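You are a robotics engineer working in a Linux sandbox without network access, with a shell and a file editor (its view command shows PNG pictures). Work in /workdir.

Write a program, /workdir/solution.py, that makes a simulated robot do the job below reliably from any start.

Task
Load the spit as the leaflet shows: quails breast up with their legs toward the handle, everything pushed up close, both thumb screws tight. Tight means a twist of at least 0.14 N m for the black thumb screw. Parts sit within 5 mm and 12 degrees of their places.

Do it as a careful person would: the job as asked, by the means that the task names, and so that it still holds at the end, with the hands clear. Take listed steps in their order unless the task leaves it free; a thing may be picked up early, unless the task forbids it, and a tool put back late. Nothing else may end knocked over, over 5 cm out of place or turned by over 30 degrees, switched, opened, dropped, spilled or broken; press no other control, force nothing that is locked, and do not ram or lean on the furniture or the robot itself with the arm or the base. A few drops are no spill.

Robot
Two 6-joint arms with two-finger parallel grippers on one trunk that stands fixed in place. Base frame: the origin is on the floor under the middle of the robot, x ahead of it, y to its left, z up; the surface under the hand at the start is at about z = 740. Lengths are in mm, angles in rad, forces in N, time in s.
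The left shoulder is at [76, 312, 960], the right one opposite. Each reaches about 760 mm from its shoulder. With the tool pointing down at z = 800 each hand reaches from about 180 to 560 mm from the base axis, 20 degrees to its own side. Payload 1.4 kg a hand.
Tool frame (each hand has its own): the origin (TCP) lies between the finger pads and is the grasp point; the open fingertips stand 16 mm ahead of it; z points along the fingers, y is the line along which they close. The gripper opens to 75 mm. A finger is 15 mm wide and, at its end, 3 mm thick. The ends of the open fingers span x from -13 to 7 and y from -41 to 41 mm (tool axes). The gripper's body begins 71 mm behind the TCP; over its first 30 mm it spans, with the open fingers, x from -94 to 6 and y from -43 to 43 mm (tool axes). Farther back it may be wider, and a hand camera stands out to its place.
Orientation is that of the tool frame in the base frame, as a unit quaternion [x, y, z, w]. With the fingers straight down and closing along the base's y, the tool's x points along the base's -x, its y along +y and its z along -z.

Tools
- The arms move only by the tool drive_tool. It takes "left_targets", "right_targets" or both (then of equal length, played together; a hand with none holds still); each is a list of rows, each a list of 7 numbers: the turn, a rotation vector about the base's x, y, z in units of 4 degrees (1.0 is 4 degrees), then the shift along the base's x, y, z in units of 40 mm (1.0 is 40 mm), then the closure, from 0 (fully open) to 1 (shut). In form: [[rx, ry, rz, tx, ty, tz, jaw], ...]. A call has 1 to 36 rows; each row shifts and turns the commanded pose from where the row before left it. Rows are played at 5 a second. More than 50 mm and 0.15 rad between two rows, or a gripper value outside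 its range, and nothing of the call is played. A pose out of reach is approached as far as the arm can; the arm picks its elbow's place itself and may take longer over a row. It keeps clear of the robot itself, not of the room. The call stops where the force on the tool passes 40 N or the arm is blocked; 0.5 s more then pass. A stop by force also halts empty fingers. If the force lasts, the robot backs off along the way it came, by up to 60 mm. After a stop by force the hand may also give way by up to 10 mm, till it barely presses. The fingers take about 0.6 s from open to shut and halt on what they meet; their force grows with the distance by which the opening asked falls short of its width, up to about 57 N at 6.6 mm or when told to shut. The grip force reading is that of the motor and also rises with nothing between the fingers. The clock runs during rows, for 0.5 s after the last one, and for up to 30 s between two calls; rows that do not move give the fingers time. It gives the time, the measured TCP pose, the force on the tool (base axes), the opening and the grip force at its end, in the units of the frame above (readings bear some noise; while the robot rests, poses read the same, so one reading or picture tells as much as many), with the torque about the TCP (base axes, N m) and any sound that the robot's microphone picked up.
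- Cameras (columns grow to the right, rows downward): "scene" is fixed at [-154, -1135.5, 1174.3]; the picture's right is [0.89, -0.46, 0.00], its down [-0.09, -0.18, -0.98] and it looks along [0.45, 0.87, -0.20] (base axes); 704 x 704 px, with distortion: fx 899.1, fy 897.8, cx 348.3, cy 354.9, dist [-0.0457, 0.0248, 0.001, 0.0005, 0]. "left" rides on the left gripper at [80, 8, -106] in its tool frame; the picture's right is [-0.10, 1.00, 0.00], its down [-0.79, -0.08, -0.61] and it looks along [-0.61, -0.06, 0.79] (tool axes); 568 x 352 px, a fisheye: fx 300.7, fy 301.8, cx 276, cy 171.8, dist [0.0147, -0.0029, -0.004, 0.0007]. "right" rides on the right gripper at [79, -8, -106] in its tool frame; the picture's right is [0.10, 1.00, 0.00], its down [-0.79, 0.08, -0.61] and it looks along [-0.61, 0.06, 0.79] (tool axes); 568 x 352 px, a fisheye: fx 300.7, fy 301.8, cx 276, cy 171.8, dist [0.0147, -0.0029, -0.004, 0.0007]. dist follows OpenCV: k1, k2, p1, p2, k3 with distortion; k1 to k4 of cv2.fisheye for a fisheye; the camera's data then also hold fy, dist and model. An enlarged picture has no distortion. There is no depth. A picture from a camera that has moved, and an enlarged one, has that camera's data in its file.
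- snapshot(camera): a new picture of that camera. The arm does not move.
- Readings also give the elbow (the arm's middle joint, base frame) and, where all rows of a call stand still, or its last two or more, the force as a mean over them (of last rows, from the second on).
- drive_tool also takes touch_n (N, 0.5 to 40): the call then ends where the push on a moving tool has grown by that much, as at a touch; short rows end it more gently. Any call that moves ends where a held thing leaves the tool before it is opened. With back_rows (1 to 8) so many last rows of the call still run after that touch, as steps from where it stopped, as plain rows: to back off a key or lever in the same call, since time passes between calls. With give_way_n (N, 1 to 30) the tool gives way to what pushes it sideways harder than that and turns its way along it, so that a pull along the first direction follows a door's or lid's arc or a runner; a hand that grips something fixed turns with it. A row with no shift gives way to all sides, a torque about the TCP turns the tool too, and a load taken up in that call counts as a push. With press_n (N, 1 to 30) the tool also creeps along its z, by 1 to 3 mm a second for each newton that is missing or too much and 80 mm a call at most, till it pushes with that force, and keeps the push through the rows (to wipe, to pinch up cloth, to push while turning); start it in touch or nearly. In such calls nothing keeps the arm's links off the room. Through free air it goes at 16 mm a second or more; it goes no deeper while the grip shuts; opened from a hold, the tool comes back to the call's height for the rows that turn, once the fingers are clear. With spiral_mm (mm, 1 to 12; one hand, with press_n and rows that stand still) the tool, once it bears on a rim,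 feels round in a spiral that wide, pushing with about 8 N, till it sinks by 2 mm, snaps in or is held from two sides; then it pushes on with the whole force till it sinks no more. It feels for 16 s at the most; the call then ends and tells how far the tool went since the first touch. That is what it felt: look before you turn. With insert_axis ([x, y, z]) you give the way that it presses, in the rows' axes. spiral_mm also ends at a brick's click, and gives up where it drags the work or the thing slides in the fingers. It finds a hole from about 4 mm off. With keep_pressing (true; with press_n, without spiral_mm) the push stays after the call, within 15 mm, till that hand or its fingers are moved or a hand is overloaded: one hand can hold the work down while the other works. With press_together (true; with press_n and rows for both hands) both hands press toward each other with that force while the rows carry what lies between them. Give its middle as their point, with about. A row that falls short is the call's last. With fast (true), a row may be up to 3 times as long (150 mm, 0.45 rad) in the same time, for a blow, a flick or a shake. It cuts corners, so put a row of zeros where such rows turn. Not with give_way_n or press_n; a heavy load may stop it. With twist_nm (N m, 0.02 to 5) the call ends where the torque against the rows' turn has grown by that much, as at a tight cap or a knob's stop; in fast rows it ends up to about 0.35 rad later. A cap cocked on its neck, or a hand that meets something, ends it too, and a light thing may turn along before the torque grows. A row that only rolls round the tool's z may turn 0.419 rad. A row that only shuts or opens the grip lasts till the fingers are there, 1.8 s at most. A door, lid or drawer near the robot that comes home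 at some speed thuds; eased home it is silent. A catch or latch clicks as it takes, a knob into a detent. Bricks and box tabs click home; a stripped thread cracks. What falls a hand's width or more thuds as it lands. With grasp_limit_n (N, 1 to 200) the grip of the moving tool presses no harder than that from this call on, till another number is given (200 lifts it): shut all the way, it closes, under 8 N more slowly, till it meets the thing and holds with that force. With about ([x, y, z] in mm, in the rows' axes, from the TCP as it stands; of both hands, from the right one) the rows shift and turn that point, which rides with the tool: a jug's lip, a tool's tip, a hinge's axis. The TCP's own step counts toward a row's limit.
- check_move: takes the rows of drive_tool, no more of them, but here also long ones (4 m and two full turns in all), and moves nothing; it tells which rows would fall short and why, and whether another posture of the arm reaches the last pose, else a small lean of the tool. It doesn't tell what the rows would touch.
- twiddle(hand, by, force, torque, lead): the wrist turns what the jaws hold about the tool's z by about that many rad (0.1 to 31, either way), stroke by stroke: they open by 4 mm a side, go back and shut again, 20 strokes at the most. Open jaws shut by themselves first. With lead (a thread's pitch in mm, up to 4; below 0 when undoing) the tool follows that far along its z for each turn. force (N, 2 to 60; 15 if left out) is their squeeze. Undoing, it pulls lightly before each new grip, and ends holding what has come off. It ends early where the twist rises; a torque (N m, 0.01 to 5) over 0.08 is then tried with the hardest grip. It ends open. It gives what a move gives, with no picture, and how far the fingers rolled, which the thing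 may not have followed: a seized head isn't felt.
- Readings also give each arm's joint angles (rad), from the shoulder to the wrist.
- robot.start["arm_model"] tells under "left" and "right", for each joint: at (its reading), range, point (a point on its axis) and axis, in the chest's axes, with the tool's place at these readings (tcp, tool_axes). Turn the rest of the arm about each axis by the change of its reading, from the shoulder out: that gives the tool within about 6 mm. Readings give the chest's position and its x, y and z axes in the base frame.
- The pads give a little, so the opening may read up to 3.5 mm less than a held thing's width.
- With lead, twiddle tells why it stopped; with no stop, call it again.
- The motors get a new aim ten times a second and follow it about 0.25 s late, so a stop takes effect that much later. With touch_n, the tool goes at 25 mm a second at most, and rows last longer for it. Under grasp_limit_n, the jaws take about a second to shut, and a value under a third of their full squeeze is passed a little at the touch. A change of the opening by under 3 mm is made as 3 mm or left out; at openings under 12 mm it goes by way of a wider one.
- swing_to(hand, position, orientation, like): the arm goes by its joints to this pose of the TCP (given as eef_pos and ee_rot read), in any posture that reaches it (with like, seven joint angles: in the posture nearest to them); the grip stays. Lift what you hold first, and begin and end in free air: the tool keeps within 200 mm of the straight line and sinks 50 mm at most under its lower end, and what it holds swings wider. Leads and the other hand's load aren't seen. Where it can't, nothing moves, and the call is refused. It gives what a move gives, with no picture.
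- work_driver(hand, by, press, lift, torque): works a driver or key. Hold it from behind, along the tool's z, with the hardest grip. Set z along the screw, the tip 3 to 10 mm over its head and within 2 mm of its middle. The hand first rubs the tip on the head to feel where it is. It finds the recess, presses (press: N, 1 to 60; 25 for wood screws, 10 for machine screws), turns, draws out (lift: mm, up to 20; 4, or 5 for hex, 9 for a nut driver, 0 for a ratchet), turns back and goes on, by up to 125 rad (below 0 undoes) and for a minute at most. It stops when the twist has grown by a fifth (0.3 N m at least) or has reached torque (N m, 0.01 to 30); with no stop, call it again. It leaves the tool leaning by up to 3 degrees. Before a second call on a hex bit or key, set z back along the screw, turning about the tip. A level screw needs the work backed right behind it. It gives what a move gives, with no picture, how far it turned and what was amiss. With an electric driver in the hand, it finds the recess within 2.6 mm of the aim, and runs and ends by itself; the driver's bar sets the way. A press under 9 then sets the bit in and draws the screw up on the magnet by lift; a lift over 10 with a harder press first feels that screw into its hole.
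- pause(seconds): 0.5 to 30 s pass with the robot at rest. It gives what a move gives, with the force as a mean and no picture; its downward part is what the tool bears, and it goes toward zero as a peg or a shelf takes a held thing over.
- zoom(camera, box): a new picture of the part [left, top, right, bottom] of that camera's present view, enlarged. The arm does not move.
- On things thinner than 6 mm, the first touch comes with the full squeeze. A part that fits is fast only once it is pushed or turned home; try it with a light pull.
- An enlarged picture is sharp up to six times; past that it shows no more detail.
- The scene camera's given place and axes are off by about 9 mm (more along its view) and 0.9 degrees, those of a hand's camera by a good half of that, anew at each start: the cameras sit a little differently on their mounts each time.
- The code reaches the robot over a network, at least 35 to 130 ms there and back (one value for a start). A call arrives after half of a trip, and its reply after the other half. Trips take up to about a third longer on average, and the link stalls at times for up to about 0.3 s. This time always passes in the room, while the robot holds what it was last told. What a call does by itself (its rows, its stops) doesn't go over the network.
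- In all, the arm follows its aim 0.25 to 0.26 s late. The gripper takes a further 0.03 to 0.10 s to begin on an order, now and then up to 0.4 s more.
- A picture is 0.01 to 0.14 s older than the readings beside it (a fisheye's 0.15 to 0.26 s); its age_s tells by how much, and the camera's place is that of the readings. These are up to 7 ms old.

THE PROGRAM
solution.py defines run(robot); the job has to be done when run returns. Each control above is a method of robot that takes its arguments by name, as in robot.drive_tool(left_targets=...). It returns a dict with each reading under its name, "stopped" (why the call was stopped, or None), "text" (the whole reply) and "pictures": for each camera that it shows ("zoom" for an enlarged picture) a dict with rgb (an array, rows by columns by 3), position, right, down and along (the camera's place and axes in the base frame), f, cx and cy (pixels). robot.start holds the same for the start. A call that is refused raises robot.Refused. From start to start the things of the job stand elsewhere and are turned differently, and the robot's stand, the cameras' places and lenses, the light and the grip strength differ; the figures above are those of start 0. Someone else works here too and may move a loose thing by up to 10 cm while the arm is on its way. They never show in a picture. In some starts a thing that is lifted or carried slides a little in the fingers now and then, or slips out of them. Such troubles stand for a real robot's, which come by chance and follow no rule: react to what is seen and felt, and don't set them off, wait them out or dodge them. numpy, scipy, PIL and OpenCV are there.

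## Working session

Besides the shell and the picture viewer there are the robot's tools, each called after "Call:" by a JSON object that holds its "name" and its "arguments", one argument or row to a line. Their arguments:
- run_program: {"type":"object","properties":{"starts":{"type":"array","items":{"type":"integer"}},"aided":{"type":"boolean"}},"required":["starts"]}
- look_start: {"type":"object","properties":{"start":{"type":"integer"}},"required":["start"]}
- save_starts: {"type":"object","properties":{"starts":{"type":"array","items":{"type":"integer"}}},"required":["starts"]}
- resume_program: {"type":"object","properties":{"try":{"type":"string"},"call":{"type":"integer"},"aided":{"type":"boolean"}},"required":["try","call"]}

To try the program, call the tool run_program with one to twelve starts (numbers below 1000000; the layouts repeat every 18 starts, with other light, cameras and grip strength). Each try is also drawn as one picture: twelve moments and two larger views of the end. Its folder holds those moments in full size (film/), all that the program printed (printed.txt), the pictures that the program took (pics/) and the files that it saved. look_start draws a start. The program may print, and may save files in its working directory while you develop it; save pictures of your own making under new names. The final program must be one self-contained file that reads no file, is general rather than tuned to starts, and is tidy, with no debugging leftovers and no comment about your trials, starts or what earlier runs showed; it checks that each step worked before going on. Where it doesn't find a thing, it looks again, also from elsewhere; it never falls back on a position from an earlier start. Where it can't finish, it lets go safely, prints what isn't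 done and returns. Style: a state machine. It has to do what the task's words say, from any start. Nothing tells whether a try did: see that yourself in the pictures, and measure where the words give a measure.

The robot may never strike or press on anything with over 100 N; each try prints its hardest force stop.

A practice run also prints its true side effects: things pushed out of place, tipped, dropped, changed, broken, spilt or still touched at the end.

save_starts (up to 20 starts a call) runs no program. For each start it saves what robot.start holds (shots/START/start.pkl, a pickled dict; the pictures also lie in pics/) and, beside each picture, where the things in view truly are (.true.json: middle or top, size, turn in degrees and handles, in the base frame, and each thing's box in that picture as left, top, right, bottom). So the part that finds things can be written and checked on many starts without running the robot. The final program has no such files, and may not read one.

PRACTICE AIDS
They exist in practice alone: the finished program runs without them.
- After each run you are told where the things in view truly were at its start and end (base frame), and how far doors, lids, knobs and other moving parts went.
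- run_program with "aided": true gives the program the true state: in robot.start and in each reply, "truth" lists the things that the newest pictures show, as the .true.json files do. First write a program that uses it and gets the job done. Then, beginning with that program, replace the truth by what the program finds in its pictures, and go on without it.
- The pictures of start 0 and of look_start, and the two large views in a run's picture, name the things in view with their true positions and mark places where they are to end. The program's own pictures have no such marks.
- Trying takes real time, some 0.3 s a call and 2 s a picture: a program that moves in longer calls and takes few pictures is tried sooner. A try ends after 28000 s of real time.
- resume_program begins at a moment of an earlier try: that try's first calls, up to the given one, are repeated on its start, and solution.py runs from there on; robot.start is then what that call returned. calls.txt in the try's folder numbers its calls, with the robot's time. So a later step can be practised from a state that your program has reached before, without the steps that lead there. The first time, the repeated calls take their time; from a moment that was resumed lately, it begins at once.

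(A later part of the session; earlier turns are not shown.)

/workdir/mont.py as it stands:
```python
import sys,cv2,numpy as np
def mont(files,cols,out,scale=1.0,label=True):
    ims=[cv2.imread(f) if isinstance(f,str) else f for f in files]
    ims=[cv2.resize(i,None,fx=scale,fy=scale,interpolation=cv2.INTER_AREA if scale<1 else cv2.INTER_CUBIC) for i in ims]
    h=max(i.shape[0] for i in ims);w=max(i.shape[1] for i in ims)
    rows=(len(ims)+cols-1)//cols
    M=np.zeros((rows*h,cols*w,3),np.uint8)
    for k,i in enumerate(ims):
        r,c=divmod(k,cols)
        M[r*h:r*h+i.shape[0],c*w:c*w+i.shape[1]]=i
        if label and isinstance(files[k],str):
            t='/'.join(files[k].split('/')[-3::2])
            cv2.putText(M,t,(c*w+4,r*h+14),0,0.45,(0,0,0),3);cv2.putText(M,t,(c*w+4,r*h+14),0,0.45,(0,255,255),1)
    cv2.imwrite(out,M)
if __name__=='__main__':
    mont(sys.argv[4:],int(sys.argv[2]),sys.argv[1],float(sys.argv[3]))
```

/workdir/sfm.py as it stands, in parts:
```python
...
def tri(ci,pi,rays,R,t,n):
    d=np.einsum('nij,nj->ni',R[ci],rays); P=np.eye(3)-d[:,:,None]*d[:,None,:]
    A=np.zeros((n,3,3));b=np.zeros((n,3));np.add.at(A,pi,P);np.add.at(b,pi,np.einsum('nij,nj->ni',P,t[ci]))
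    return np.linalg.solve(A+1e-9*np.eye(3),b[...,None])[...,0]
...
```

```bash
mkdir -p /workdir/src; cd /workdir; cat > src/a_base.py <<'E'
"""Loads a quail spit with a two-armed robot, as the leaflet shows."""
import itertools

import cv2
import numpy as np
from scipy.linalg import block_diag
from scipy.spatial.transform import Rotation

# ---------------------------------------------------------------------------
# Geometry helpers (mm, rad; poses are 4 x 4 matrices)
# ---------------------------------------------------------------------------
EX, EY, EZ = np.eye(3)
deg = np.radians


def turn(vector):
    return cv2.Rodrigues(np.asarray(vector, float))[0]


def turn_vector(matrix):
    return Rotation.from_matrix(matrix).as_rotvec()


def pose(rotation=None, position=(0, 0, 0)):
    T = np.eye(4)
    if rotation is not None:
        T[:3, :3] = rotation
    T[:3, 3] = position
    return T


def inverse(T):
    return pose(T[:3, :3].T, -T[:3, :3].T @ T[:3, 3])


def apply(T, points):
    return np.asarray(points, float) @ T[:3, :3].T + T[:3, 3]


def shifted(T, shift):
    return pose(T[:3, :3], T[:3, 3] + shift)


def turned(T, vector, about):
    """T turned by a rotation vector about a point, both in the base frame."""
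    R = turn(vector)
    return pose(R @ T[:3, :3], about + R @ (T[:3, 3] - about))


def difference(A, B):
    """Rotation vector and shift that lead from pose B to pose A."""
    return np.r_[turn_vector(A[:3, :3] @ B[:3, :3].T), A[:3, 3] - B[:3, 3]]


def between(A, B, share):
    d = difference(B, A) * share
    return pose(turn(d[:3]) @ A[:3, :3], A[:3, 3] + d[3:])


def unit(v):
    v = np.asarray(v, float)
    return v / np.maximum(np.linalg.norm(v, axis=-1, keepdims=True), 1e-12)


def norm(v):
    return np.linalg.norm(v, axis=-1)


def skew(v):
    return np.cross(np.eye(3), v[..., None, :])


def axes_from(y, z):
    """Rotation with the given z axis and its y axis as near as can be to y."""
    z = unit(z)
    x = unit(np.cross(y, z))
    return np.c_[x, np.cross(z, x), z]


class Trouble(Exception):
    """A step did not work out."""


# ---------------------------------------------------------------------------
# Arm kinematics (side: +1 left, -1 right)
# ---------------------------------------------------------------------------
JOINT_LOW = np.array([-2.583, -1.536, 0.035, -1.536, 0.035, -2.059])
JOINT_HIGH = np.array([3.019, 2.059, 3.054, 1.536, 3.107, 2.059])
UPPER_ARM, FOREARM, ELBOW_BEND, WRIST_LINK = 264.0, 252.24, 0.2402, 74.1
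WRIST_TO_TCP = np.array([44.0, 0.0, 166.3])


def shoulder(side):
    return np.array([60.0, 300.0 * side, 960.0])


def chain(q, side):
    """Tool pose, and a point on each joint's axis with that axis."""
    out = np.array([np.cos(q[0]), -side * np.sin(q[0]), 0.0])
    across = np.array([-out[1], out[0], 0.0])

    def link(angle):
        return out * np.sin(angle) + EZ * np.cos(angle)

    pitch = q[1] + q[2] + q[3]
    p0 = shoulder(side)
    p1 = p0 + 20 * out
    p2 = p1 + UPPER_ARM * link(q[1])
    p3 = p2 + FOREARM * link(q[1] + q[2] - ELBOW_BEND)
    p4 = p3 + WRIST_LINK * link(pitch)
    swing = link(pitch - np.pi / 2)
    R = np.array([-swing, across, link(pitch)]).T
    R = turn(swing * side * (q[4] - np.pi / 2)) @ R @ turn(-side * q[5] * EZ)
    axes = np.array([-side * EZ, across, across, across, side * swing, -side * R[:, 2]])
    return pose(R, p4 + R @ WRIST_TO_TCP), np.array([p0, p1, p2, p3, p4, p4]), axes


def forward(q, side):
    return chain(q, side)[0]


def jacobian(q, side):
    """Rows: turn (rad) and shift (mm) of the tool for each joint."""
    T, points, axes = chain(q, side)
    return np.r_[axes.T, np.cross(axes, T[:3, 3] - points).T]


def solve_joints(T, side):
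    """Joint angles for a tool pose, or None beyond the arm's length."""
    R = T[:3, :3]
    wrist = T[:3, 3] - R @ WRIST_TO_TCP - shoulder(side)
    heading = np.arctan2(wrist[1], wrist[0])
    out = np.array([np.cos(heading), np.sin(heading), 0.0])
    z = R[:, 2]
    pitch = np.arctan2(z @ out, z[2]) % (2 * np.pi)
    swing = EZ * np.sin(pitch) - out * np.cos(pitch)
    u = wrist @ out - 20 - WRIST_LINK * np.sin(pitch)
    v = wrist[2] - WRIST_LINK * np.cos(pitch)
    c = (u * u + v * v - UPPER_ARM ** 2 - FOREARM ** 2) / (2 * UPPER_ARM * FOREARM)
    if abs(c) > 1:
        return None
    elbow = np.arccos(c)
    lean = np.arctan2(u, v) - np.arctan2(FOREARM * np.sin(elbow), UPPER_ARM + FOREARM * c)
    sideways = np.clip(z[1] * out[0] - z[0] * out[1], -1, 1)
    return np.array([-side * heading, lean, elbow + ELBOW_BEND, pitch - lean - elbow - ELBOW_BEND,
                     np.pi / 2 + side * np.arcsin(sideways),
                     -side * np.arctan2(swing @ R[:, 1], -swing @ R[:, 0])])


def wrist_load(q, side):
    """Gravity's torque (N m) on the wrist joints; the joints give a little under it."""
    T, points, axes = chain(q, side)
    moments = np.cross(points[4] + 65 * T[:3, 2] - points, -9.3e-3 * EZ)
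    return (axes * moments).sum(1) * [0, 0, 0, 1, 1, 0]

E
cat > src/b_robot.py <<'E'

# ---------------------------------------------------------------------------
# Cameras
# ---------------------------------------------------------------------------
class View:
    """A picture with the calibrated pose of its camera."""

    def __init__(self, picture, T):
        self.rgb = picture["rgb"]
        self.T = T
        self.focal = np.array([picture["f"], picture.get("fy", picture["f"])], float)
        self.centre = np.array([picture["cx"], picture["cy"]], float)
        self.dist = picture["dist"] if picture.get("model") == "fisheye" else None
        self.size = np.array(self.rgb.shape[1::-1])
        self.blind = np.zeros(self.rgb.shape[:2], bool)

    @property
    def eye(self):
        return self.T[:3, 3]

    def _fisheye(self, angle):
        return 1 + sum(k * angle ** (2 * i + 2) for i, k in enumerate(self.dist))

    def project(self, points):
        local = (np.asarray(points, float) - self.eye) @ self.T[:3, :3]
        if self.dist is None:
            scale = 1 / np.maximum(local[..., 2], 1e-3)
        else:
            radius = np.maximum(norm(local[..., :2]), 1e-9)
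            angle = np.minimum(np.arctan2(radius, local[..., 2]), 1.5)
            scale = angle * self._fisheye(angle) / radius
        return local[..., :2] * scale[..., None] * self.focal + self.centre

    def local_rays(self, pixels):
        xy = (np.asarray(pixels, float) - self.centre) / self.focal
        if self.dist is None:
            return unit(np.concatenate([xy, np.ones_like(xy[..., :1])], -1))
        radius = angle = np.maximum(norm(xy), 1e-9)
        for _ in range(5):
            angle = radius / self._fisheye(angle)
        return np.concatenate([xy * (np.sin(angle) / radius)[..., None], np.cos(angle)[..., None]], -1)

    def rays(self, pixels):
        return self.local_rays(pixels) @ self.T[:3, :3].T

    def on_level(self, pixels, z):
        rays = self.rays(pixels)
        return self.eye + rays * ((z - self.eye[2]) / np.minimum(rays[..., 2], -1e-3))[..., None]

    def shows(self, pixels, border=2):
        """Which pixels lie in the picture and are not hidden by the hand."""
        inside = ((pixels >= border) & (pixels < self.size - 1 - border)).all(-1)
        index = np.where(inside[..., None], np.rint(pixels), 0).astype(int)
        return inside & ~self.blind[index[..., 1], index[..., 0]]


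def camera_pose(picture):
    axes = np.array([picture["right"], picture["down"], picture["along"]], float).T
    return pose(Rotation.from_matrix(axes).as_matrix(), picture["position"])


# ---------------------------------------------------------------------------
# Arms: soft joints with friction and backlash, driven through Cartesian rows
# ---------------------------------------------------------------------------
FRICTION_LAG = np.array([0.010, 0.023, 0.020, 0.021, 0.018, 0.013])
BACKLASH = deg([0.27, 0.06, 0.0, 0.06, 0.13, 0.15])
STIFFNESS = np.array([70.0, 70.0, 70.0, 10.0, 10.0, 10.0])
WRIST_GIVE = deg(0.6)
FULL_OPENING = 75.0


class Arm:
    """One arm. Its poses and joint angles are the true ones, after calibration."""

    def __init__(self, robot, name, side):
        self.robot, self.name, self.side = robot, name, side
        self.motors = np.delete(robot.start["arm_model"][name]["at"], 2)
        self.command = forward(self.motors, side)
        self.aim = self.motors.copy()
        self.nominal_mount = inverse(self.command) @ camera_pose(robot.start["pictures"][name])
        self.calibration = np.zeros(13)
        self.play = np.zeros(6)
        self.lag = np.array([FRICTION_LAG, -FRICTION_LAG])
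        self.opening = self.width = FULL_OPENING
        self.stopped = None

    # -- calibration: six joint offsets, the camera's mount, the amount of backlash
    def joints_for(self, motors, play, calibration):
        q = motors + calibration[:6] + play * (1 + calibration[12])
        return q + WRIST_GIVE * wrist_load(q, self.side)

    def mount_for(self, calibration):
        return self.nominal_mount @ pose(turn(calibration[6:9]), calibration[9:12])

    def motors_for(self, q):
        return q - self.calibration[:6] - WRIST_GIVE * wrist_load(q, self.side)

    @property
    def q(self):
        return self.joints_for(self.motors, self.play, self.calibration)

    @property
    def tool(self):
        return forward(self.q, self.side)

    @property
    def mount(self):
        return self.mount_for(self.calibration)

    def reach(self, T, margin=0.07):
        """Joint angles for a tool pose, or None if a joint would be near its end."""
        q = solve_joints(T, self.side)
        if q is None or q[2] < ELBOW_BEND + 0.3:
            return None
        motors = q - self.calibration[:6]
        return q if min((motors - JOINT_LOW).min(), (JOINT_HIGH - motors).min()) > margin else None

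    # -- readings
    def read(self, reply):
        motors = np.delete(reply[self.name + "_joint angles"], 2)
        self.play = np.clip(self.play - (motors - self.motors), -BACKLASH, BACKLASH)
        self.motors = motors
        self.width = reply[self.name + "_width"]
        self.stopped = reply["stopped"]

    def snapshot(self):
        return self._view(self.robot.snapshot(camera=self.name)["pictures"][self.name])

    def zoom(self, box):
        return self._view(self.robot.zoom(camera=self.name, box=[float(v) for v in box])["pictures"]["zoom"])

    def _view(self, picture):
        return View(picture, self.tool @ self.mount)

    # -- rows
    def aims_along(self, path, loads=None):
        """Motor aims that make the joints follow a path in spite of their friction."""
        aims = []
        previous = self.q
        lead = np.clip(self.aim - self.motors, self.lag[1], self.lag[0])
        for i, q in enumerate(path):
            step = q - previous
            moves = np.abs(step) > 0.0012
            slack = np.sign(step) * BACKLASH * (1 + self.calibration[12])
            lead = np.where(moves, np.where(step > 0, self.lag[0], self.lag[1]) + slack, lead)
            previous = np.where(moves, q, previous)
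            aim = self.motors_for(q) + lead
            if loads is not None:
                aim = aim + jacobian(q, self.side)[3:].T @ loads[i] / 1000 / STIFFNESS
            aims.append(aim)
        return aims

    def rows_to(self, aims, openings):
        """Rows of drive_tool that lead through the motor aims."""
        rows = []
        for aim, opening in zip(aims, openings):
            aim = np.clip(aim, JOINT_LOW + 0.01, JOINT_HIGH - 0.01)
            aim[2] = max(aim[2], ELBOW_BEND + 0.12)
            size = difference(forward(aim, self.side), self.command)
            count = int(max(norm(size[:3]) / 0.135, norm(size[3:]) / 45)) + 1
            for share in np.arange(1, count + 1) / count:
                T = forward(self.aim + (aim - self.aim) * share, self.side)
                step = difference(T, self.command)
                closure = float(np.clip(1 - opening / FULL_OPENING, 0, 1))
                rows.append([*map(float, step[:3] / deg(4)), *map(float, step[3:] / 40), closure])
                self.command = T
            self.aim, self.opening = aim, opening
        return rows

    def learn_lag(self, before):
        """Notes how far each joint that has just moved stays behind its aim."""
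        step = self.motors - before
        for j in np.flatnonzero(np.abs(step) > 0.003):
            way = 0 if step[j] > 0 else 1
            self.lag[way, j] += 0.6 * (self.aim[j] - self.motors[j] - self.lag[way, j])
        middle = self.lag.mean(0)
        half = np.clip((self.lag[0] - self.lag[1]) / 2, 0.5 * FRICTION_LAG, 1.6 * FRICTION_LAG)
        self.lag = np.array([middle + half, middle - half])

    # -- paths
    def joint_path(self, goal, speed=1.0, start=None):
        start = self.q if start is None else start
        marks = [forward(start + (goal - start) * s, self.side) for s in np.linspace(0, 1, 5)]
        steps = np.array([difference(b, a) for a, b in zip(marks, marks[1:])])
        rows = max(norm(steps[:, :3]).sum() / 0.10, norm(steps[:, 3:]).sum() / 32, np.abs(goal - start).max() / 0.12)
        return [start + (goal - start) * s for s in eased(rows / speed)]

    def straight_path(self, goal, step=12.0, start=None):
        start = self.tool if start is None else start
        d = difference(goal, start)
        rows = max(norm(d[3:]) / step, norm(d[:3]) * 200 / step)
        path = [self.reach(between(start, goal, s), 0.02) for s in eased(rows)]
        if any(q is None for q in path):
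            raise Trouble("a straight move leaves the reach of the %s arm" % self.name)
        return path

    # -- moves
    def follow(self, path, loads=None, opening=None, **options):
        opening = self.opening if opening is None else opening
        drive({self: self.rows_to(self.aims_along(path, loads), [opening] * len(path))}, **options)

    def settle(self, goal, tolerance=0.8, tries=4):
        """Works the tool onto a pose in free air; returns the distance that is left."""
        q = solve_joints(goal, self.side)
        for _ in range(tries):
            miss = difference(goal, self.tool)
            if norm(miss[3:]) < tolerance and norm(miss[:3]) < 0.008 * tolerance:
                break
            before = self.motors
            self.follow([q])
            self.learn_lag(before)
        return norm(difference(goal, self.tool)[3:])

    def glide(self, goal, step=12.0, **options):
        self.follow(self.straight_path(goal, step), **options)

    def set_fingers(self, opening, **options):
        drive({self: self.rows_to([self.aim], [opening])}, **options)


def eased(rows):
    """Shares of a way, one for each row, that start and end gently."""
    count = int(np.ceil(rows)) + (2 if rows > 2 else 0)
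    speed = np.minimum(1, np.minimum(np.arange(1, count + 1), np.arange(count, 0, -1) - 0.4) / 2.2)
    return np.cumsum(speed) / speed.sum() if count > 1 else np.ones(1)


def drive(rows_of, **options):
    """Plays rows for one arm or both."""
    count = max(map(len, rows_of.values()))
    padded = {arm: rows + [[0.0] * 6 + rows[-1][6:]] * (count - len(rows)) for arm, rows in rows_of.items()}
    robot = next(iter(rows_of)).robot
    for first in range(0, count, 36):
        reply = robot.drive_tool(**{arm.name + "_targets": rows[first:first + 36] for arm, rows in padded.items()},
                                 **options)
        for arm in rows_of:
            arm.read(reply)
        if reply["stopped"]:
            for arm in rows_of:
                arm.aim = arm.motors.copy()
                arm.command = forward(arm.aim, arm.side)
            break
    return reply

E
cat > src/c_calib.py <<'E'

# ---------------------------------------------------------------------------
# Self-calibration: bundle adjustment of the hand cameras' pictures
# ---------------------------------------------------------------------------
CALIBRATION_SPREAD = np.r_[deg([1.5, 1.0, 1.0, 3.0, 3.0, 3.0]), deg([0.5, 0.5, 0.5]), 4.0, 4.0, 9.0, 0.3]
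POSE_SLACK = np.r_[deg([0.1, 0.1, 0.1]), 0.5, 0.5, 0.5]


def hand_in_picture(views):
    """Mask of the dark hand, which stays put while the rest of the picture changes."""
    brightest = np.percentile([view.rgb.max(2) for view in views], 80, axis=0)
    level = 0.62 * np.median(brightest[:100])
    return cv2.dilate((brightest < level).astype(np.uint8), np.ones((9, 9), np.uint8)) > 0


def feature_tracks(views):
    """Features matched over the views: for each sighting its view, its track and its ray."""
    sift = cv2.SIFT_create(1200, contrastThreshold=0.012)
    rays, marks = [], []
    for view in views:
        keys, descriptors = sift.detectAndCompute(cv2.cvtColor(view.rgb, cv2.COLOR_RGB2GRAY),
                                                  (~view.blind).astype(np.uint8))
        rays.append(view.local_rays(np.array([key.pt for key in keys]) - 0.25))
        marks.append(np.sqrt(descriptors / descriptors.sum(1, keepdims=True)))
    parent = {}

    def root(key):
        while parent.setdefault(key, key) != key:
            key = parent[key]
        return key

    for i, j in itertools.combinations(range(len(views)), 2):
        likeness = marks[i] @ marks[j].T
        a, b = np.arange(len(likeness)), likeness.argmax(1)
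        best, mutual = likeness[a, b], likeness.argmax(0)[b] == a
        likeness[a, b] = 0
        normals = unit(np.cross(rays[i] @ views[i].T[:3, :3].T, views[i].eye - views[j].eye))
        off_plane = np.abs((normals * (rays[j][b] @ views[j].T[:3, :3].T)).sum(1))
        keep = mutual & (1 - best < 0.64 * (1 - likeness.max(1))) & (off_plane < 0.22)
        a, b = a[keep], b[keep]
        if len(a) < 12:
            continue
        _, good = cv2.findEssentialMat(rays[i][a, :2] / rays[i][a, 2:], rays[j][b, :2] / rays[j][b, 2:],
                                       np.eye(3), cv2.RANSAC, 0.999, 0.004)
        if good is not None and good.sum() >= 12:
            for x, y in zip(a[good.ravel() > 0], b[good.ravel() > 0]):
                parent[root((i, x))] = root((j, y))
    groups = {}
    for key in list(parent):
        groups.setdefault(root(key), []).append(key)
    tracks = [g for g in groups.values() if len(g) >= 3 and len({i for i, _ in g}) == len(g)]
    sightings = [(i, n, rays[i][k]) for n, track in enumerate(tracks) for i, k in track]
    if len(tracks) < 100:
        raise Trouble("too few features to calibrate the arms")
    return tuple(np.array(column) for column in zip(*sightings))


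def summed(index, values, count):
    total = np.zeros((count,) + values.shape[1:])
    np.add.at(total, index, values)
    return total


def calibrate(arms, shots):
    """Fits the arms' calibration to shots (arm, motors, play, view) and corrects the views' poses."""
    views = [shot[3] for shot in shots]
    cam, track, rays = feature_tracks(views)
    cams, tracks, size = len(views), track.max() + 1, len(CALIBRATION_SPREAD)

    def predicted(shot, calibration):
        arm, motors, play, _ = shot
        return forward(arm.joints_for(motors, play, calibration), arm.side) @ arm.mount_for(calibration)

    def sight_lines():
        T = np.array([view.T for view in views])[cam]
        return T[:, :3, 3], np.einsum("nij,nj->ni", T[:, :3, :3], rays)

    eyes, lines = sight_lines()
    across = np.eye(3) - lines[:, :, None] * lines[:, None, :]
    points = np.linalg.solve(summed(track, across, tracks) + 1e-9 * np.eye(3),
                             summed(track, across @ eyes[..., None], tracks))[..., 0]
    for scale in np.repeat([0.06, 0.02, 0.008, 0.003, 0.0015], 4):
        eyes, lines = sight_lines()
        distance = norm(points[track] - eyes)
        toward = (points[track] - eyes) / distance[:, None]
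        error = (toward - lines)[..., None]
        weight = (1 / (0.7 * scale * (1 + (norm(error[..., 0]) / scale) ** 2)) ** 2)[:, None, None]
        by_point = (np.eye(3) - toward[:, :, None] * toward[:, None, :]) / distance[:, None, None]
        by_cam = np.concatenate([skew(lines), -by_point], 2)
        point_t, cam_t = weight * by_point.transpose(0, 2, 1), weight * by_cam.transpose(0, 2, 1)
        point_inverse = np.linalg.inv(summed(track, point_t @ by_point, tracks) + 1e-4 * np.eye(3))
        point_slope = summed(track, point_t @ error, tracks)
        mixed = np.zeros((tracks, cams, 6, 3))
        mixed[track, cam] = cam_t @ by_point
        mixed = mixed.reshape(tracks, cams * 6, 3)
        reduced = mixed @ point_inverse
        cam_matrix = block_diag(*summed(cam, cam_t @ by_cam, cams)) - np.tensordot(reduced, mixed, ([0, 2], [0, 2]))
        cam_slope = summed(cam, cam_t @ error, cams).ravel() - (reduced @ point_slope).sum(0).ravel()

        tie = np.zeros((cams * 6, cams * 6 + size * len(arms)))
        tie[:, :cams * 6] = np.eye(cams * 6)
        gap = np.zeros(cams * 6)
        for i, shot in enumerate(shots):
            T = predicted(shot, shot[0].calibration)
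            gap[6 * i:6 * i + 6] = difference(views[i].T, T)
            for k, nudge in enumerate(np.diag(CALIBRATION_SPREAD * 1e-3)):
                change = difference(predicted(shot, shot[0].calibration + nudge), T) / nudge[k]
                tie[6 * i:6 * i + 6, cams * 6 + size * arms.index(shot[0]) + k] = -change
        slack = np.tile(POSE_SLACK, cams)
        tie_weight = 1 / slack ** 2 / (1 + (gap / slack / 3) ** 2)
        prior = np.tile(CALIBRATION_SPREAD ** -2, len(arms))
        step = -np.linalg.solve(
            block_diag(cam_matrix, np.diag(prior)) + tie.T @ (tie_weight[:, None] * tie),
            np.r_[cam_slope, prior * np.concatenate([arm.calibration for arm in arms])] + tie.T @ (tie_weight * gap))
        points -= (point_inverse @ (point_slope + (step[:cams * 6] @ mixed)[..., None]))[..., 0]
        for view, change in zip(views, step[:cams * 6].reshape(-1, 6)):
            view.T = pose(turn(change[:3]) @ view.T[:3, :3], view.eye + change[3:])
        for arm, change in zip(arms, step[cams * 6:].reshape(-1, size)):
            arm.calibration = arm.calibration + change
    return gap.reshape(-1, 6), np.bincount(cam[norm(error[..., 0]) < 0.004], minlength=cams)

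E
cat > build.sh <<'E'
#!/bin/bash
# lib.py = the library so far; solution.py = library + optional experiment file
cd /workdir; cat src/[a-z]_*.py > lib.py; cat lib.py $1 > solution.py; python3 -m py_compile solution.py
E
chmod +x build.sh; ./build.sh
cat > t7.py <<'E'
import os; os.environ['OMP_NUM_THREADS']='1'
from lib import *
import pickle,sys,time
np.set_printoptions(precision=2,suppress=True,linewidth=220)
class R: pass
for run in sys.argv[1:]:
    D=pickle.load(open(f'runs/{run}/log.pkl','rb')); rb=R(); rb.start=D['start']
    for sel in (slice(0,22),slice(0,11),slice(11,22)):
        arms=[Arm(rb,'left',1),Arm(rb,'right',-1)]; shots=[]
        for l in D['log']:
            for a in arms:
                a.read(l['r'])
                if a.name in l: shots.append((a,a.motors,a.play,a._view(l[a.name]['pic'])))
        for a in arms:
            v=[s[3] for s in shots if s[0] is a]; m=hand_in_picture(v)
            for x in v: x.blind=m
        shots=shots[sel.start*2:sel.stop*2]
        t=time.time(); gap,cnt=calibrate(arms,shots)
        print(run,sel,round(time.time()-t,1),np.degrees(gap[:,:3].std(0)),gap[:,3:].std(0),cnt.min(),np.median(cnt))
        for a in arms:
            T=pose(axes_from(EX,[.4,0,-1]),[530,a.side*200,830]); 
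            if solve_joints(T,a.side) is None or abs(solve_joints(T,a.side)[5])>2: T=T@pose(turn([0,0,np.pi]))
            q=solve_joints(T,a.side)
            print('   ',np.degrees(a.calibration[:9]),a.calibration[9:],'tcp',forward(a.joints_for(q,0,a.calibration),a.side)[:3,3]-T[:3,3])
E
python3 t7.py 005_start7 005_start3 > v/a.txt & python3 t7.py 005_start13 005_start25 > v/b.txt; wait; cat v/a.txt v/b.txt
```

```text
005_start7 slice(0, 22, None) 29.5 [0.09 0.1  0.09] [0.31 0.35 0.35] 88 183.5
    [-1.1   0.55  0.29  0.67 -2.59  1.7  -0.21  0.21  0.04] [ 1.5  -0.56  9.83 -0.25] tcp [-7.22  3.82 -9.84]
    [-0.32  0.67 -0.17  0.03 -1.57 -1.35 -0.2  -0.08 -0.21] [ 2.45 -4.72  0.38 -0.37] tcp [-3.12  1.7  -4.37]
005_start7 slice(0, 11, None) 8.4 [0.11 0.1  0.09] [0.3  0.31 0.32] 70 173.5
    [-1.06  0.6   0.24  0.67 -2.55  1.72 -0.27  0.21  0.05] [ 1.39 -0.3  10.21 -0.23] tcp [-7.09  3.58 -9.97]
    [-0.26  0.61  0.12 -0.19 -1.59 -1.29 -0.21 -0.06 -0.19] [ 2.32 -4.46  1.08 -0.32] tcp [-3.93  2.14 -5.06]
005_start7 slice(11, 22, None) 9.5 [0.06 0.07 0.08] [0.24 0.22 0.33] 50 129.5
    [-1.21  0.48  0.19  0.89 -2.67  1.65 -0.17  0.21  0.05] [ 1.28 -0.8   9.28 -0.2 ] tcp [-7.1   4.52 -9.08]
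    [-0.31  0.76 -0.17 -0.19 -1.58 -1.34 -0.2  -0.07 -0.21] [ 2.56 -5.21 -0.19 -0.43] tcp [-2.48  1.89 -4.73]
005_start3 slice(0, 22, None) 25.6 [0.11 0.12 0.11] [0.37 0.36 0.3 ] 41 169.0
    [ 2.14  0.28  0.19  1.75  2.53 -1.49 -0.26 -0.06 -0.22] [ 5.29  3.14 -7.58 -0.16] tcp [-10.22  -7.31  -2.35]
    [-1.33  0.39  0.31  5.06 -0.42  2.63  0.29  0.01 -0.07] [ 4.14  0.11  3.98 -0.27] tcp [-19.76 -12.44 -11.49]
005_start3 slice(0, 11, None) 6.4 [0.09 0.11 0.11] [0.32 0.26 0.23] 22 126.5
    [ 1.83  0.28  0.21  1.7   2.55 -1.62 -0.28  0.   -0.17] [ 5.18  3.37 -8.39 -0.09] tcp [-9.51 -4.82 -2.35]
    [-1.07  0.78 -0.01  5.03 -0.51  2.61  0.27 -0.04 -0.11] [ 4.03  0.4   3.18 -0.11] tcp [-19.05 -10.01 -12.76]
005_start3 slice(11, 22, None) 6.3 [0.12 0.1  0.09] [0.25 0.35 0.23] 34 137.0
    [ 2.28  0.19 -0.17  2.16  2.56 -1.45 -0.26 -0.08 -0.25] [ 5.49  3.28 -7.42 -0.22] tcp [-9.83 -8.67 -0.24]
    [-1.36  0.15  0.26  5.21 -0.35  2.72  0.3   0.03 -0.05] [ 3.94  0.23  3.79 -0.42] tcp [-19.31 -12.85  -9.6 ]
005_start13 slice(0, 22, None) 20.0 [0.1  0.11 0.08] [0.28 0.31 0.24] 70 177.0
    [ 2.18  1.06 -0.73 -4.99  2.19 -3.42  0.6   0.31  0.23] [  2.86   2.33 -12.39  -0.33] tcp [ 17.89 -19.4    4.94]
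    [-1.4   0.86 -0.04 -0.72  0.94  0.28 -0.    0.57  0.48] [-0.47 -2.21  1.09 -0.36] tcp [  2.98 -14.21  -6.34]
005_start13 slice(0, 11, None) 6.2 [0.09 0.08 0.07] [0.15 0.27 0.2 ] 60 152.5
    [ 2.1   0.98 -0.7  -5.08  2.22 -3.49  0.55  0.32  0.24] [  2.89   1.37 -12.43  -0.25] tcp [ 18.43 -18.79   5.66]
    [-1.38  1.01 -0.27 -0.67  0.92  0.23 -0.02  0.62  0.51] [-0.46 -1.93  1.12 -0.31] tcp [  3.7  -13.84  -6.45]
005_start13 slice(11, 22, None) 6.0 [0.08 0.07 0.07] [0.2  0.2  0.22] 64 166.0
    [ 1.99  1.   -0.56 -5.18  2.25 -3.5   0.64  0.27  0.2 ] [  2.95   3.29 -12.21  -0.44] tcp [ 18.22 -17.59   4.92]
    [-1.22  1.23 -0.43 -0.74  0.92  0.37  0.    0.49  0.41] [-0.3  -2.02  0.96 -0.32] tcp [  4.35 -12.47  -7.16]
005_start25 slice(0, 22, None) 27.1 [0.08 0.11 0.11] [0.32 0.39 0.25] 42 174.0
    [-1.21  0.6   0.18  0.6  -2.72  1.86  0.25  0.24 -0.04] [ 3.72 -0.91 -6.46 -0.28] tcp [-6.38  4.1  -9.71]
    [-0.28  0.67 -0.37  0.24 -1.59 -1.25 -0.55  0.02  0.19] [-5.55  0.34 19.35 -0.3 ] tcp [-2.7   2.13 -3.56]
005_start25 slice(0, 11, None) 9.0 [0.07 0.1  0.12] [0.32 0.27 0.22] 25 136.5
    [-1.21  0.58  0.21  0.6  -2.68  1.91  0.21  0.21 -0.07] [ 3.84 -0.52 -6.89 -0.25] tcp [-6.56  4.22 -9.72]
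    [-0.17  0.67 -0.45  0.22 -1.57 -1.17 -0.56 -0.01  0.18] [-5.87 -0.26 19.19 -0.37] tcp [-2.25  3.04 -3.05]
005_start25 slice(11, 22, None) 7.6 [0.08 0.1  0.1 ] [0.3  0.35 0.25] 50 174.0
    [-1.23  0.72 -0.04  0.71 -2.72  1.81  0.26  0.26 -0.02] [ 3.52 -1.07 -7.03 -0.27] tcp [-5.83  4.06 -9.76]
    [-0.38  0.7  -0.31  0.28 -1.61 -1.26 -0.6   0.02  0.17] [-5.17  0.78 18.89 -0.19] tcp [-3.09  1.27 -4.14]
```

```bash
cd /workdir; ls . src runs; cat > t8.py <<'E'
from lib import *
import pickle
np.set_printoptions(precision=2,suppress=True,linewidth=220)
class R: pass
rb=R(); rb.start=pickle.load(open('shots/0/start.pkl','rb'))
D=pickle.load(open('runs/005_start7/log.pkl','rb'))
def survey_pose(side,x,y,z,lean,roll,yaw):
    R=turn([0,0,side*deg(yaw)])@turn([0,-deg(lean),0])@turn([side*deg(roll),0,0])@np.diag([-1,1,-1.])
    return pose(R,[x,side*y,z])
SURVEY=[(300,470,1010,0,0,0),(400,500,960,-5,15,50),(480,440,960,0,-20,95),(470,330,940,25,-10,10),(490,330,960,-10,10,-50),(440,260,930,-10,-20,-100),
(340,200,1000,0,0,-70),(400,180,940,-15,0,-20),(480,180,960,5,-10,-45),(420,200,1010,25,15,-10),(330,230,960,-10,25,20),(420,340,920,-20,0,5)]
from mont import mont
ims=[]
for name,s in(('left',1),('right',-1)):
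    a=Arm(rb,name,s); vs=[View(l[name]['pic'],np.eye(4)) for l in D['log'] if name in l]; m=hand_in_picture(vs); ims.append(np.where(m[...,None],vs[0].rgb//2+np.array([0,0,120],np.uint8),vs[0].rgb))
    xs,ys=np.meshgrid(np.arange(250,750,40),np.arange(650,-651,-50),indexing='ij'); P=np.stack([xs,ys,xs*0+750],-1)
    if s==1: cov=np.zeros(xs.shape,int)
    for p in SURVEY:
        T=survey_pose(s,*p); q=a.reach(T,.12)
        if s==1: print(p,q,solve_joints(T,s) if q is None else '')
        v=vs[0]; v.T=T@a.mount; v.blind=m
        cov+=v.shows(v.project(P),15)&(norm(P-v.eye)<430)
print(cov); mont(ims,2,'v/m1.png')
E
python3 t8.py
```

```text
.:
__pycache__
boxcam.py
build.sh
geo.py
kin.py
lib.py
mont.py
pics
runs
sfm.py
shots
show_truth.py
solution.py
src
start0
t1.py
t2.py
t3.py
t4.py
t5.py
t6.py
t7.py
v

runs:
002_start1
003_start7
004_start7
005_start13
005_start25
005_start3
005_start7

src:
a_base.py
b_robot.py
c_calib.py
(300, 470, 1010, 0, 0, 0) None [-0.54  0.23  1.44  1.46  1.57 -0.54]
(400, 500, 960, -5, 15, 50) None [-0.49  0.97  0.52  1.83  1.78  0.39]
(480, 440, 960, 0, -20, 95) [-0.46  0.41  1.46  0.94  1.45  1.22] 
(470, 330, 940, 25, -10, 10) [-0.14  0.3   1.66  0.74  1.41  0.03] 
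(490, 330, 960, -10, 10, -50) None [ 0.1   0.79  0.86  1.5   1.82 -0.79]
(440, 260, 930, -10, -20, -100) None [ 0.27  0.83  0.95  1.73  1.7  -1.42]
(340, 200, 1000, 0, 0, -70) None [ 0.45  0.21  1.51  1.42  1.57 -0.77]
(400, 180, 940, -15, 0, -20) None [ 0.34  0.83  0.9   1.68  1.57 -0.01]
(480, 180, 960, 5, -10, -45) None None
(420, 200, 1010, 25, 15, -10) [0.4  0.21 1.5  1.06 1.92 0.22] 
(330, 230, 960, -10, 25, 20) None [0.3  0.53 1.35 1.66 1.81 0.66]
(420, 340, 920, -20, 0, 5) None [-0.11  0.95  0.8   1.74  1.58 -0.02]
[[1 1 1 1 2 1 2 4 3 4 2 1 4 2 3 1 1 3 3 3 2 1 1 1 1 1 1]
 [2 4 3 2 3 3 3 4 3 4 5 5 6 4 6 5 5 4 3 4 3 3 3 2 3 4 2]
 [3 4 4 4 4 4 4 5 4 6 6 5 7 4 7 5 6 6 4 5 4 4 4 4 4 4 2]
 [2 3 4 4 4 4 4 5 5 6 6 7 7 4 7 6 6 6 5 5 3 4 4 4 4 4 2]
 [2 3 4 4 5 6 4 5 6 5 6 7 6 7 6 7 6 6 5 5 4 6 5 4 4 2 2]
 [2 2 2 3 4 4 5 5 6 4 5 5 5 5 4 6 6 4 5 5 5 4 4 3 2 2 2]
 [2 4 4 4 3 4 5 6 4 4 5 5 4 5 4 5 6 5 4 6 5 4 3 4 4 3 2]
 [1 4 2 3 3 5 5 7 8 7 6 5 5 2 5 6 6 7 6 7 5 5 3 3 3 4 1]
 [0 3 2 3 4 5 5 7 6 6 6 6 2 2 2 5 6 6 5 6 5 5 4 3 2 2 0]
 [0 1 2 4 4 4 6 5 5 4 5 4 2 0 2 3 5 4 4 6 6 4 4 4 2 1 0]
 [0 0 1 3 4 5 3 5 5 4 2 1 2 0 2 1 2 3 3 4 2 3 4 3 1 0 0]
 [0 0 0 1 2 2 2 2 3 1 1 0 0 0 0 0 1 1 2 2 3 2 2 1 0 0 0]
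 [0 0 0 0 1 0 0 1 1 1 0 0 0 0 0 0 0 1 1 1 0 0 0 0 0 0 0]]
```

```bash
cd /workdir; cat > t8.py <<'E'
from lib import *
import pickle
np.set_printoptions(precision=2,suppress=True,linewidth=220)
class R: pass
rb=R(); rb.start=pickle.load(open('shots/0/start.pkl','rb'))
D=pickle.load(open('runs/005_start7/log.pkl','rb'))
a=Arm(rb,'left',1); vs=[View(l['left']['pic'],np.eye(4)) for l in D['log'] if 'left' in l]; m=hand_in_picture(vs); v=vs[0]; v.blind=m
xs,ys=np.meshgrid(np.arange(250,731,40),np.arange(650,-651,-50),indexing='ij'); P=np.stack([xs,ys,xs*0+750],-1)
rng=np.random.default_rng(0); C=[]
while len(C)<4000:
    q=np.round(rng.uniform([-.8,-.2,.8,.6,.95,-1.8],[.7,.9,2.3,1.45,2.2,1.8]),1); T=forward(q,1); p=T[:3,3]
    if not(935<p[2]<1030 and 280<p[0]<540 and p[1]>150 and T[2,2]<-.72): continue
    ext=apply(T,[[100,0,-110],[-94,60,-71],[-94,-60,-71],[0,50,10],[0,-50,10]])
    if ext[:,1].min()<85 or ext[:,2].min()<915 or ext[:,0].max()>630: continue
    v.T=T@a.mount; d=P-v.eye; w=v.shows(v.project(P),15)*np.clip((480-norm(d))/150,0,1)*(unit(d)[...,2]<-.55)
    C.append((q,w+w[:,::-1]))
W=np.array([c[1] for c in C]);Q=np.array([c[0] for c in C]); wt=np.where(np.abs(ys)>600,.3,1)
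def score(s):
    cov=W[s].sum(0); X=(Q[s]-Q[s].mean(0))[:,[0,1,3,4,5]]
    return (wt*(1-np.exp(-cov/2.))).mean()*30+np.linalg.slogdet(X.T@X)[1]*.35
s=list(rng.choice(len(C),12))
for it in range(3):
    for k in range(12):
        s[k]=max(range(len(C)),key=lambda i:score(s[:k]+[i]+s[k+1:]))
rest=s[:];order=[];q=np.array([-.5,.1,1.6,1.44,1.57,-.5])
best=None
for t in range(20000):
    o=list(rng.permutation(s)) if best is None else best[1][:]
    i,j=sorted(rng.integers(0,12,2));o[i:j+1]=o[i:j+1][::-1]
    c=np.abs(np.diff(np.r_[[q],Q[o]],axis=0)).max(1).sum()
    if best is None or c<best[0]: best=(c,o)
for i in best[1]: print(tuple(float(x) for x in Q[i]),forward(Q[i],1)[:3,3],forward(Q[i],1)[:3,2])
print(best[0]);print(W[s].sum(0).round().astype(int))
E
python3 t8.py
```

```text
(0.1, 0.8, 0.9, 1.2, 1.1, -0.5) [530.01 195.92 937.49] [ 0.17 -0.47 -0.87]
(0.3, 0.6, 1.2, 1.4, 1.6, -1.6) [464.8  225.88 941.95] [-0.05  0.05 -1.  ]
(-0.4, 0.8, 0.9, 1.4, 1.7, -1.7) [472.71 544.73 938.92] [-0.01  0.13 -0.99]
(-0.3, 0.4, 1.6, 0.7, 1.8, -1.8) [491.54 516.72 955.44] [ 0.33  0.34 -0.88]
(-0.0, 0.6, 1.4, 1.0, 2.1, -1.7) [510.03 421.62 937.63] [ 0.12  0.5  -0.85]
(0.4, 0.5, 1.5, 0.8, 2.0, -1.4) [522.96 222.21 946.49] [ 0.44  0.26 -0.86]
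(0.6, -0.1, 2.1, 1.0, 1.7, -1.4) [316.68 202.45 943.14] [ 0.19  0.03 -0.98]
(0.4, 0.7, 1.1, 1.4, 1.9, -0.3) [442.24 210.12 940.27] [ 0.08  0.32 -0.94]
(-0.5, 0.6, 1.2, 1.4, 1.4, 1.7) [457.04 435.7  950.16] [ 0.03 -0.18 -0.98]
(-0.2, 0.6, 1.4, 1.0, 1.0, 1.7) [525.49 265.22 942.74] [ 0.22 -0.51 -0.83]
(-0.5, 0.6, 1.4, 0.9, 1.0, 1.6) [527.65 410.92 946.06] [ 0.44 -0.38 -0.82]
(-0.8, 0.0, 2.1, 0.8, 1.1, 1.7) [361.98 446.85 956.83] [ 0.47 -0.16 -0.87]
9.0
[[0 1 2 2 2 3 3 3 3 3 3 2 1 1 1 2 3 3 3 3 3 3 2 2 2 1 0]
 [1 2 3 4 2 3 3 3 4 3 3 3 2 2 2 3 3 3 4 3 3 3 2 4 3 2 1]
 [1 2 4 4 4 4 2 4 5 5 4 3 3 3 3 3 4 5 5 4 2 4 4 4 4 2 1]
 [0 3 4 4 4 4 4 4 4 5 4 3 3 2 3 3 4 5 4 4 4 4 4 4 4 3 0]
 [0 3 4 5 5 3 4 4 5 6 4 3 3 2 3 3 4 6 5 4 4 3 5 5 4 3 0]
 [0 3 5 6 4 4 6 4 5 5 4 2 3 4 3 2 4 5 5 4 6 4 4 6 5 3 0]
 [1 3 4 6 6 5 6 6 6 3 5 3 3 3 3 3 5 3 6 6 6 5 6 6 4 3 1]
 [1 4 5 6 6 6 5 5 5 4 4 4 3 2 3 4 4 4 5 5 5 6 6 6 5 4 1]
 [1 3 5 5 6 5 4 5 4 4 4 4 3 3 3 4 4 4 4 5 4 5 6 5 5 3 1]
 [0 3 4 5 4 3 3 4 3 4 4 3 2 3 2 3 4 4 3 4 3 3 4 5 4 3 0]
 [1 2 3 4 3 2 1 3 3 4 4 2 2 2 2 2 4 4 3 3 1 2 3 4 3 2 1]
 [1 1 2 2 2 2 3 3 2 3 3 1 1 0 1 1 3 3 2 3 3 2 2 2 2 1 1]
 [1 1 2 2 1 1 2 2 2 2 2 1 0 0 0 1 2 2 2 2 2 1 1 2 2 1 1]]
```

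```bash
cd /workdir; cat >> src/c_calib.py <<'E'

SURVEY_JOINTS = np.array([
    (-0.8, 0.0, 2.1, 0.8, 1.1, 1.7), (-0.5, 0.6, 1.4, 0.9, 1.0, 1.6), (-0.2, 0.6, 1.4, 1.0, 1.0, 1.7),
    (-0.5, 0.6, 1.2, 1.4, 1.4, 1.7), (0.1, 0.8, 0.9, 1.2, 1.1, -0.5), (-0.4, 0.8, 0.9, 1.4, 1.7, -1.7),
    (-0.3, 0.4, 1.6, 0.7, 1.8, -1.8), (0.0, 0.6, 1.4, 1.0, 2.1, -1.7), (0.4, 0.5, 1.5, 0.8, 2.0, -1.4),
    (0.3, 0.6, 1.2, 1.4, 1.6, -1.6), (0.6, -0.1, 2.1, 1.0, 1.7, -1.4), (0.4, 0.7, 1.1, 1.4, 1.9, -0.3)])


def survey(arms):
    """Both hands look over the table from many postures; returns the shots."""
    shots = [(arm, arm.motors, arm.play, arm.snapshot()) for arm in arms]
    for q in SURVEY_JOINTS:
        paths = {arm: arm.joint_path(q, 1.25) for arm in arms}
        drive({arm: arm.rows_to(arm.aims_along(path + path[-1:]), itertools.repeat(FULL_OPENING))
               for arm, path in paths.items()})
        shots += [(arm, arm.motors, arm.play, arm.snapshot()) for arm in arms]
    for arm in arms:
        views = [shot[3] for shot in shots if shot[0] is arm]
        blind = hand_in_picture(views)
        for view in views:
            view.blind = blind
    return shots

E
cat > exp1.py <<'E'
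import pickle,time
np.set_printoptions(precision=2,suppress=True,linewidth=220)
def vdump(v): return dict(v.__dict__)
def run(robot):
    L,R=arms=[Arm(robot,'left',1),Arm(robot,'right',-1)]
    shots=survey(arms); t=time.time()
    gap,cnt=calibrate(arms,shots)
    print(time.time()-t,np.degrees(gap[:,:3].std(0)),gap[:,3:].std(0),cnt)
    for a in arms: print(np.degrees(a.calibration[:9]),a.calibration[9:])
    truth=robot.pause(seconds=.5)['truth']
    seen={(t['name'],tuple(t['centre'])):t for t in truth+robot.start['truth']}
    out=dict(survey=[(s[0].name,vdump(s[3])) for s in shots],cal={a.name:a.calibration for a in arms},truth=list(seen.values()),close=[])
    hold=[t for t in seen.values() if 'holder' in t['name']][0]['centre']
    home=np.array([-.5,0,1.7,1.3,1.57,-.5])
    R.follow(R.joint_path(home))
    rng=np.random.default_rng(0)
    def look(a,P,size,name,n,dist=170,minz=800):
        P=np.array(P,float); C=[]
        for i in range(3000):
            Rm=turn([0,0,rng.uniform(-2.2,2.2)]); Rm=turn(np.r_[rng.uniform(-.8,.8,2),0])@Rm@np.diag([-1,1,-1.])
            ray=Rm@a.mount[:3,:3]@unit([0,-.25,1]); eye=P-ray*dist
            T=pose(Rm,eye-Rm@a.mount[:3,3]); q=a.reach(T,.12)
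            if q is None or abs(q[0])>1.0: continue
            pts=apply(T,[[0,45,16],[0,-45,16],[100,0,-100],[-94,60,-71],[-94,-60,-71],[0,0,0],[-40,50,-35],[-40,-50,-35]])
            if pts[:,2].min()<minz: continue
            if ((np.abs(pts[:,0]-hold[0]-190)<70)&(pts[:,2]<905)).any() or (pts[:,0]>570).any(): continue
            C.append((ray,q))
        if not C: print('none',name); return
        ch=[min(C,key=lambda c:c[0][2])]
        while len(ch)<n: ch.append(min(C,key=lambda c:max(c[0]@k[0] for k in ch)))
        for ray,q in ch:
            up=a.reach(shifted(a.tool,[0,0,max(0,930-a.tool[2,3])])); 
            if up is not None: a.follow(a.joint_path(up))
            up=a.reach(shifted(forward(q,a.side),[0,0,max(0,930-forward(q,a.side)[2,3])]))
            if up is not None: a.follow(a.joint_path(up))
            a.follow(a.joint_path(q)); T=forward(q,a.side); e=[norm(difference(T,a.tool)[3:])]
            for k in range(3): e.append(a.settle(T,.5,1))
            v=View(robot.start['pictures'][a.name],a.tool@a.mount); u=v.project(P); r=max(size/dist*300/2,47)
            z=a.zoom([u[0]-r,u[1]-r,u[0]+r,u[1]+r]); out['close'].append((name,P,vdump(z)))
            print(name,np.array(e),a.stopped,a.lag[0]*1000,a.lag[1]*1000)
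    done=set()
    for t in seen.values():
        if t['name'] in done or 'tray' in t['name'] or 'leaf' in t['name'] or 'holder' in t['name'] or t['centre'][1]<0 or t['centre'][0]>475: continue
        done.add(t['name']); look(L,t['centre'],max(t['size'])*1.25,t['name'],3,minz=790)
    look(L,[hold[0]+190,hold[1]-80,830],150,'stand',3,220)
    L.follow(L.joint_path(home))
    for t in seen.values():
        if t['name'] in done or not('quail'==t['name'][-5:] or 'handle' in t['name']): continue
        done.add(t['name']); look(R,t['centre'],max(t['size'])*1.25,t['name'],4,200,minz=820)
    look(R,[hold[0]+190,hold[1]-500,830],100,'tip',3,190,minz=820)
    R.follow(R.joint_path(home))
    sc=robot.start['pictures']['scene']; P=np.array([400,-300,960.]); d=unit((P-sc['position'])*[1,1,0])
    for y in (d,-d,np.cross(d,EZ),-np.cross(d,EZ)):
        T=pose(axes_from(y,-EZ),P); q=R.reach(T)
        if q is None: continue
        R.follow(R.joint_path(q)); R.settle(T)
        v=View(sc,camera_pose(sc)); u=v.project(P+[0,0,60]); r=sc['f']*140/norm(P-sc['position'])
        for op in (75,30):
            R.set_fingers(op)
            p=robot.zoom(camera='scene',box=[u[0]-r,u[1]-r,u[0]+r,u[1]+r])['pictures']['zoom']; out['close'].append(('hand',R.tool,vdump(View(p,camera_pose(p)))))
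    pickle.dump(out,open('out.pkl','wb'))
E
./build.sh exp1.py
```

```text
(no output)
```

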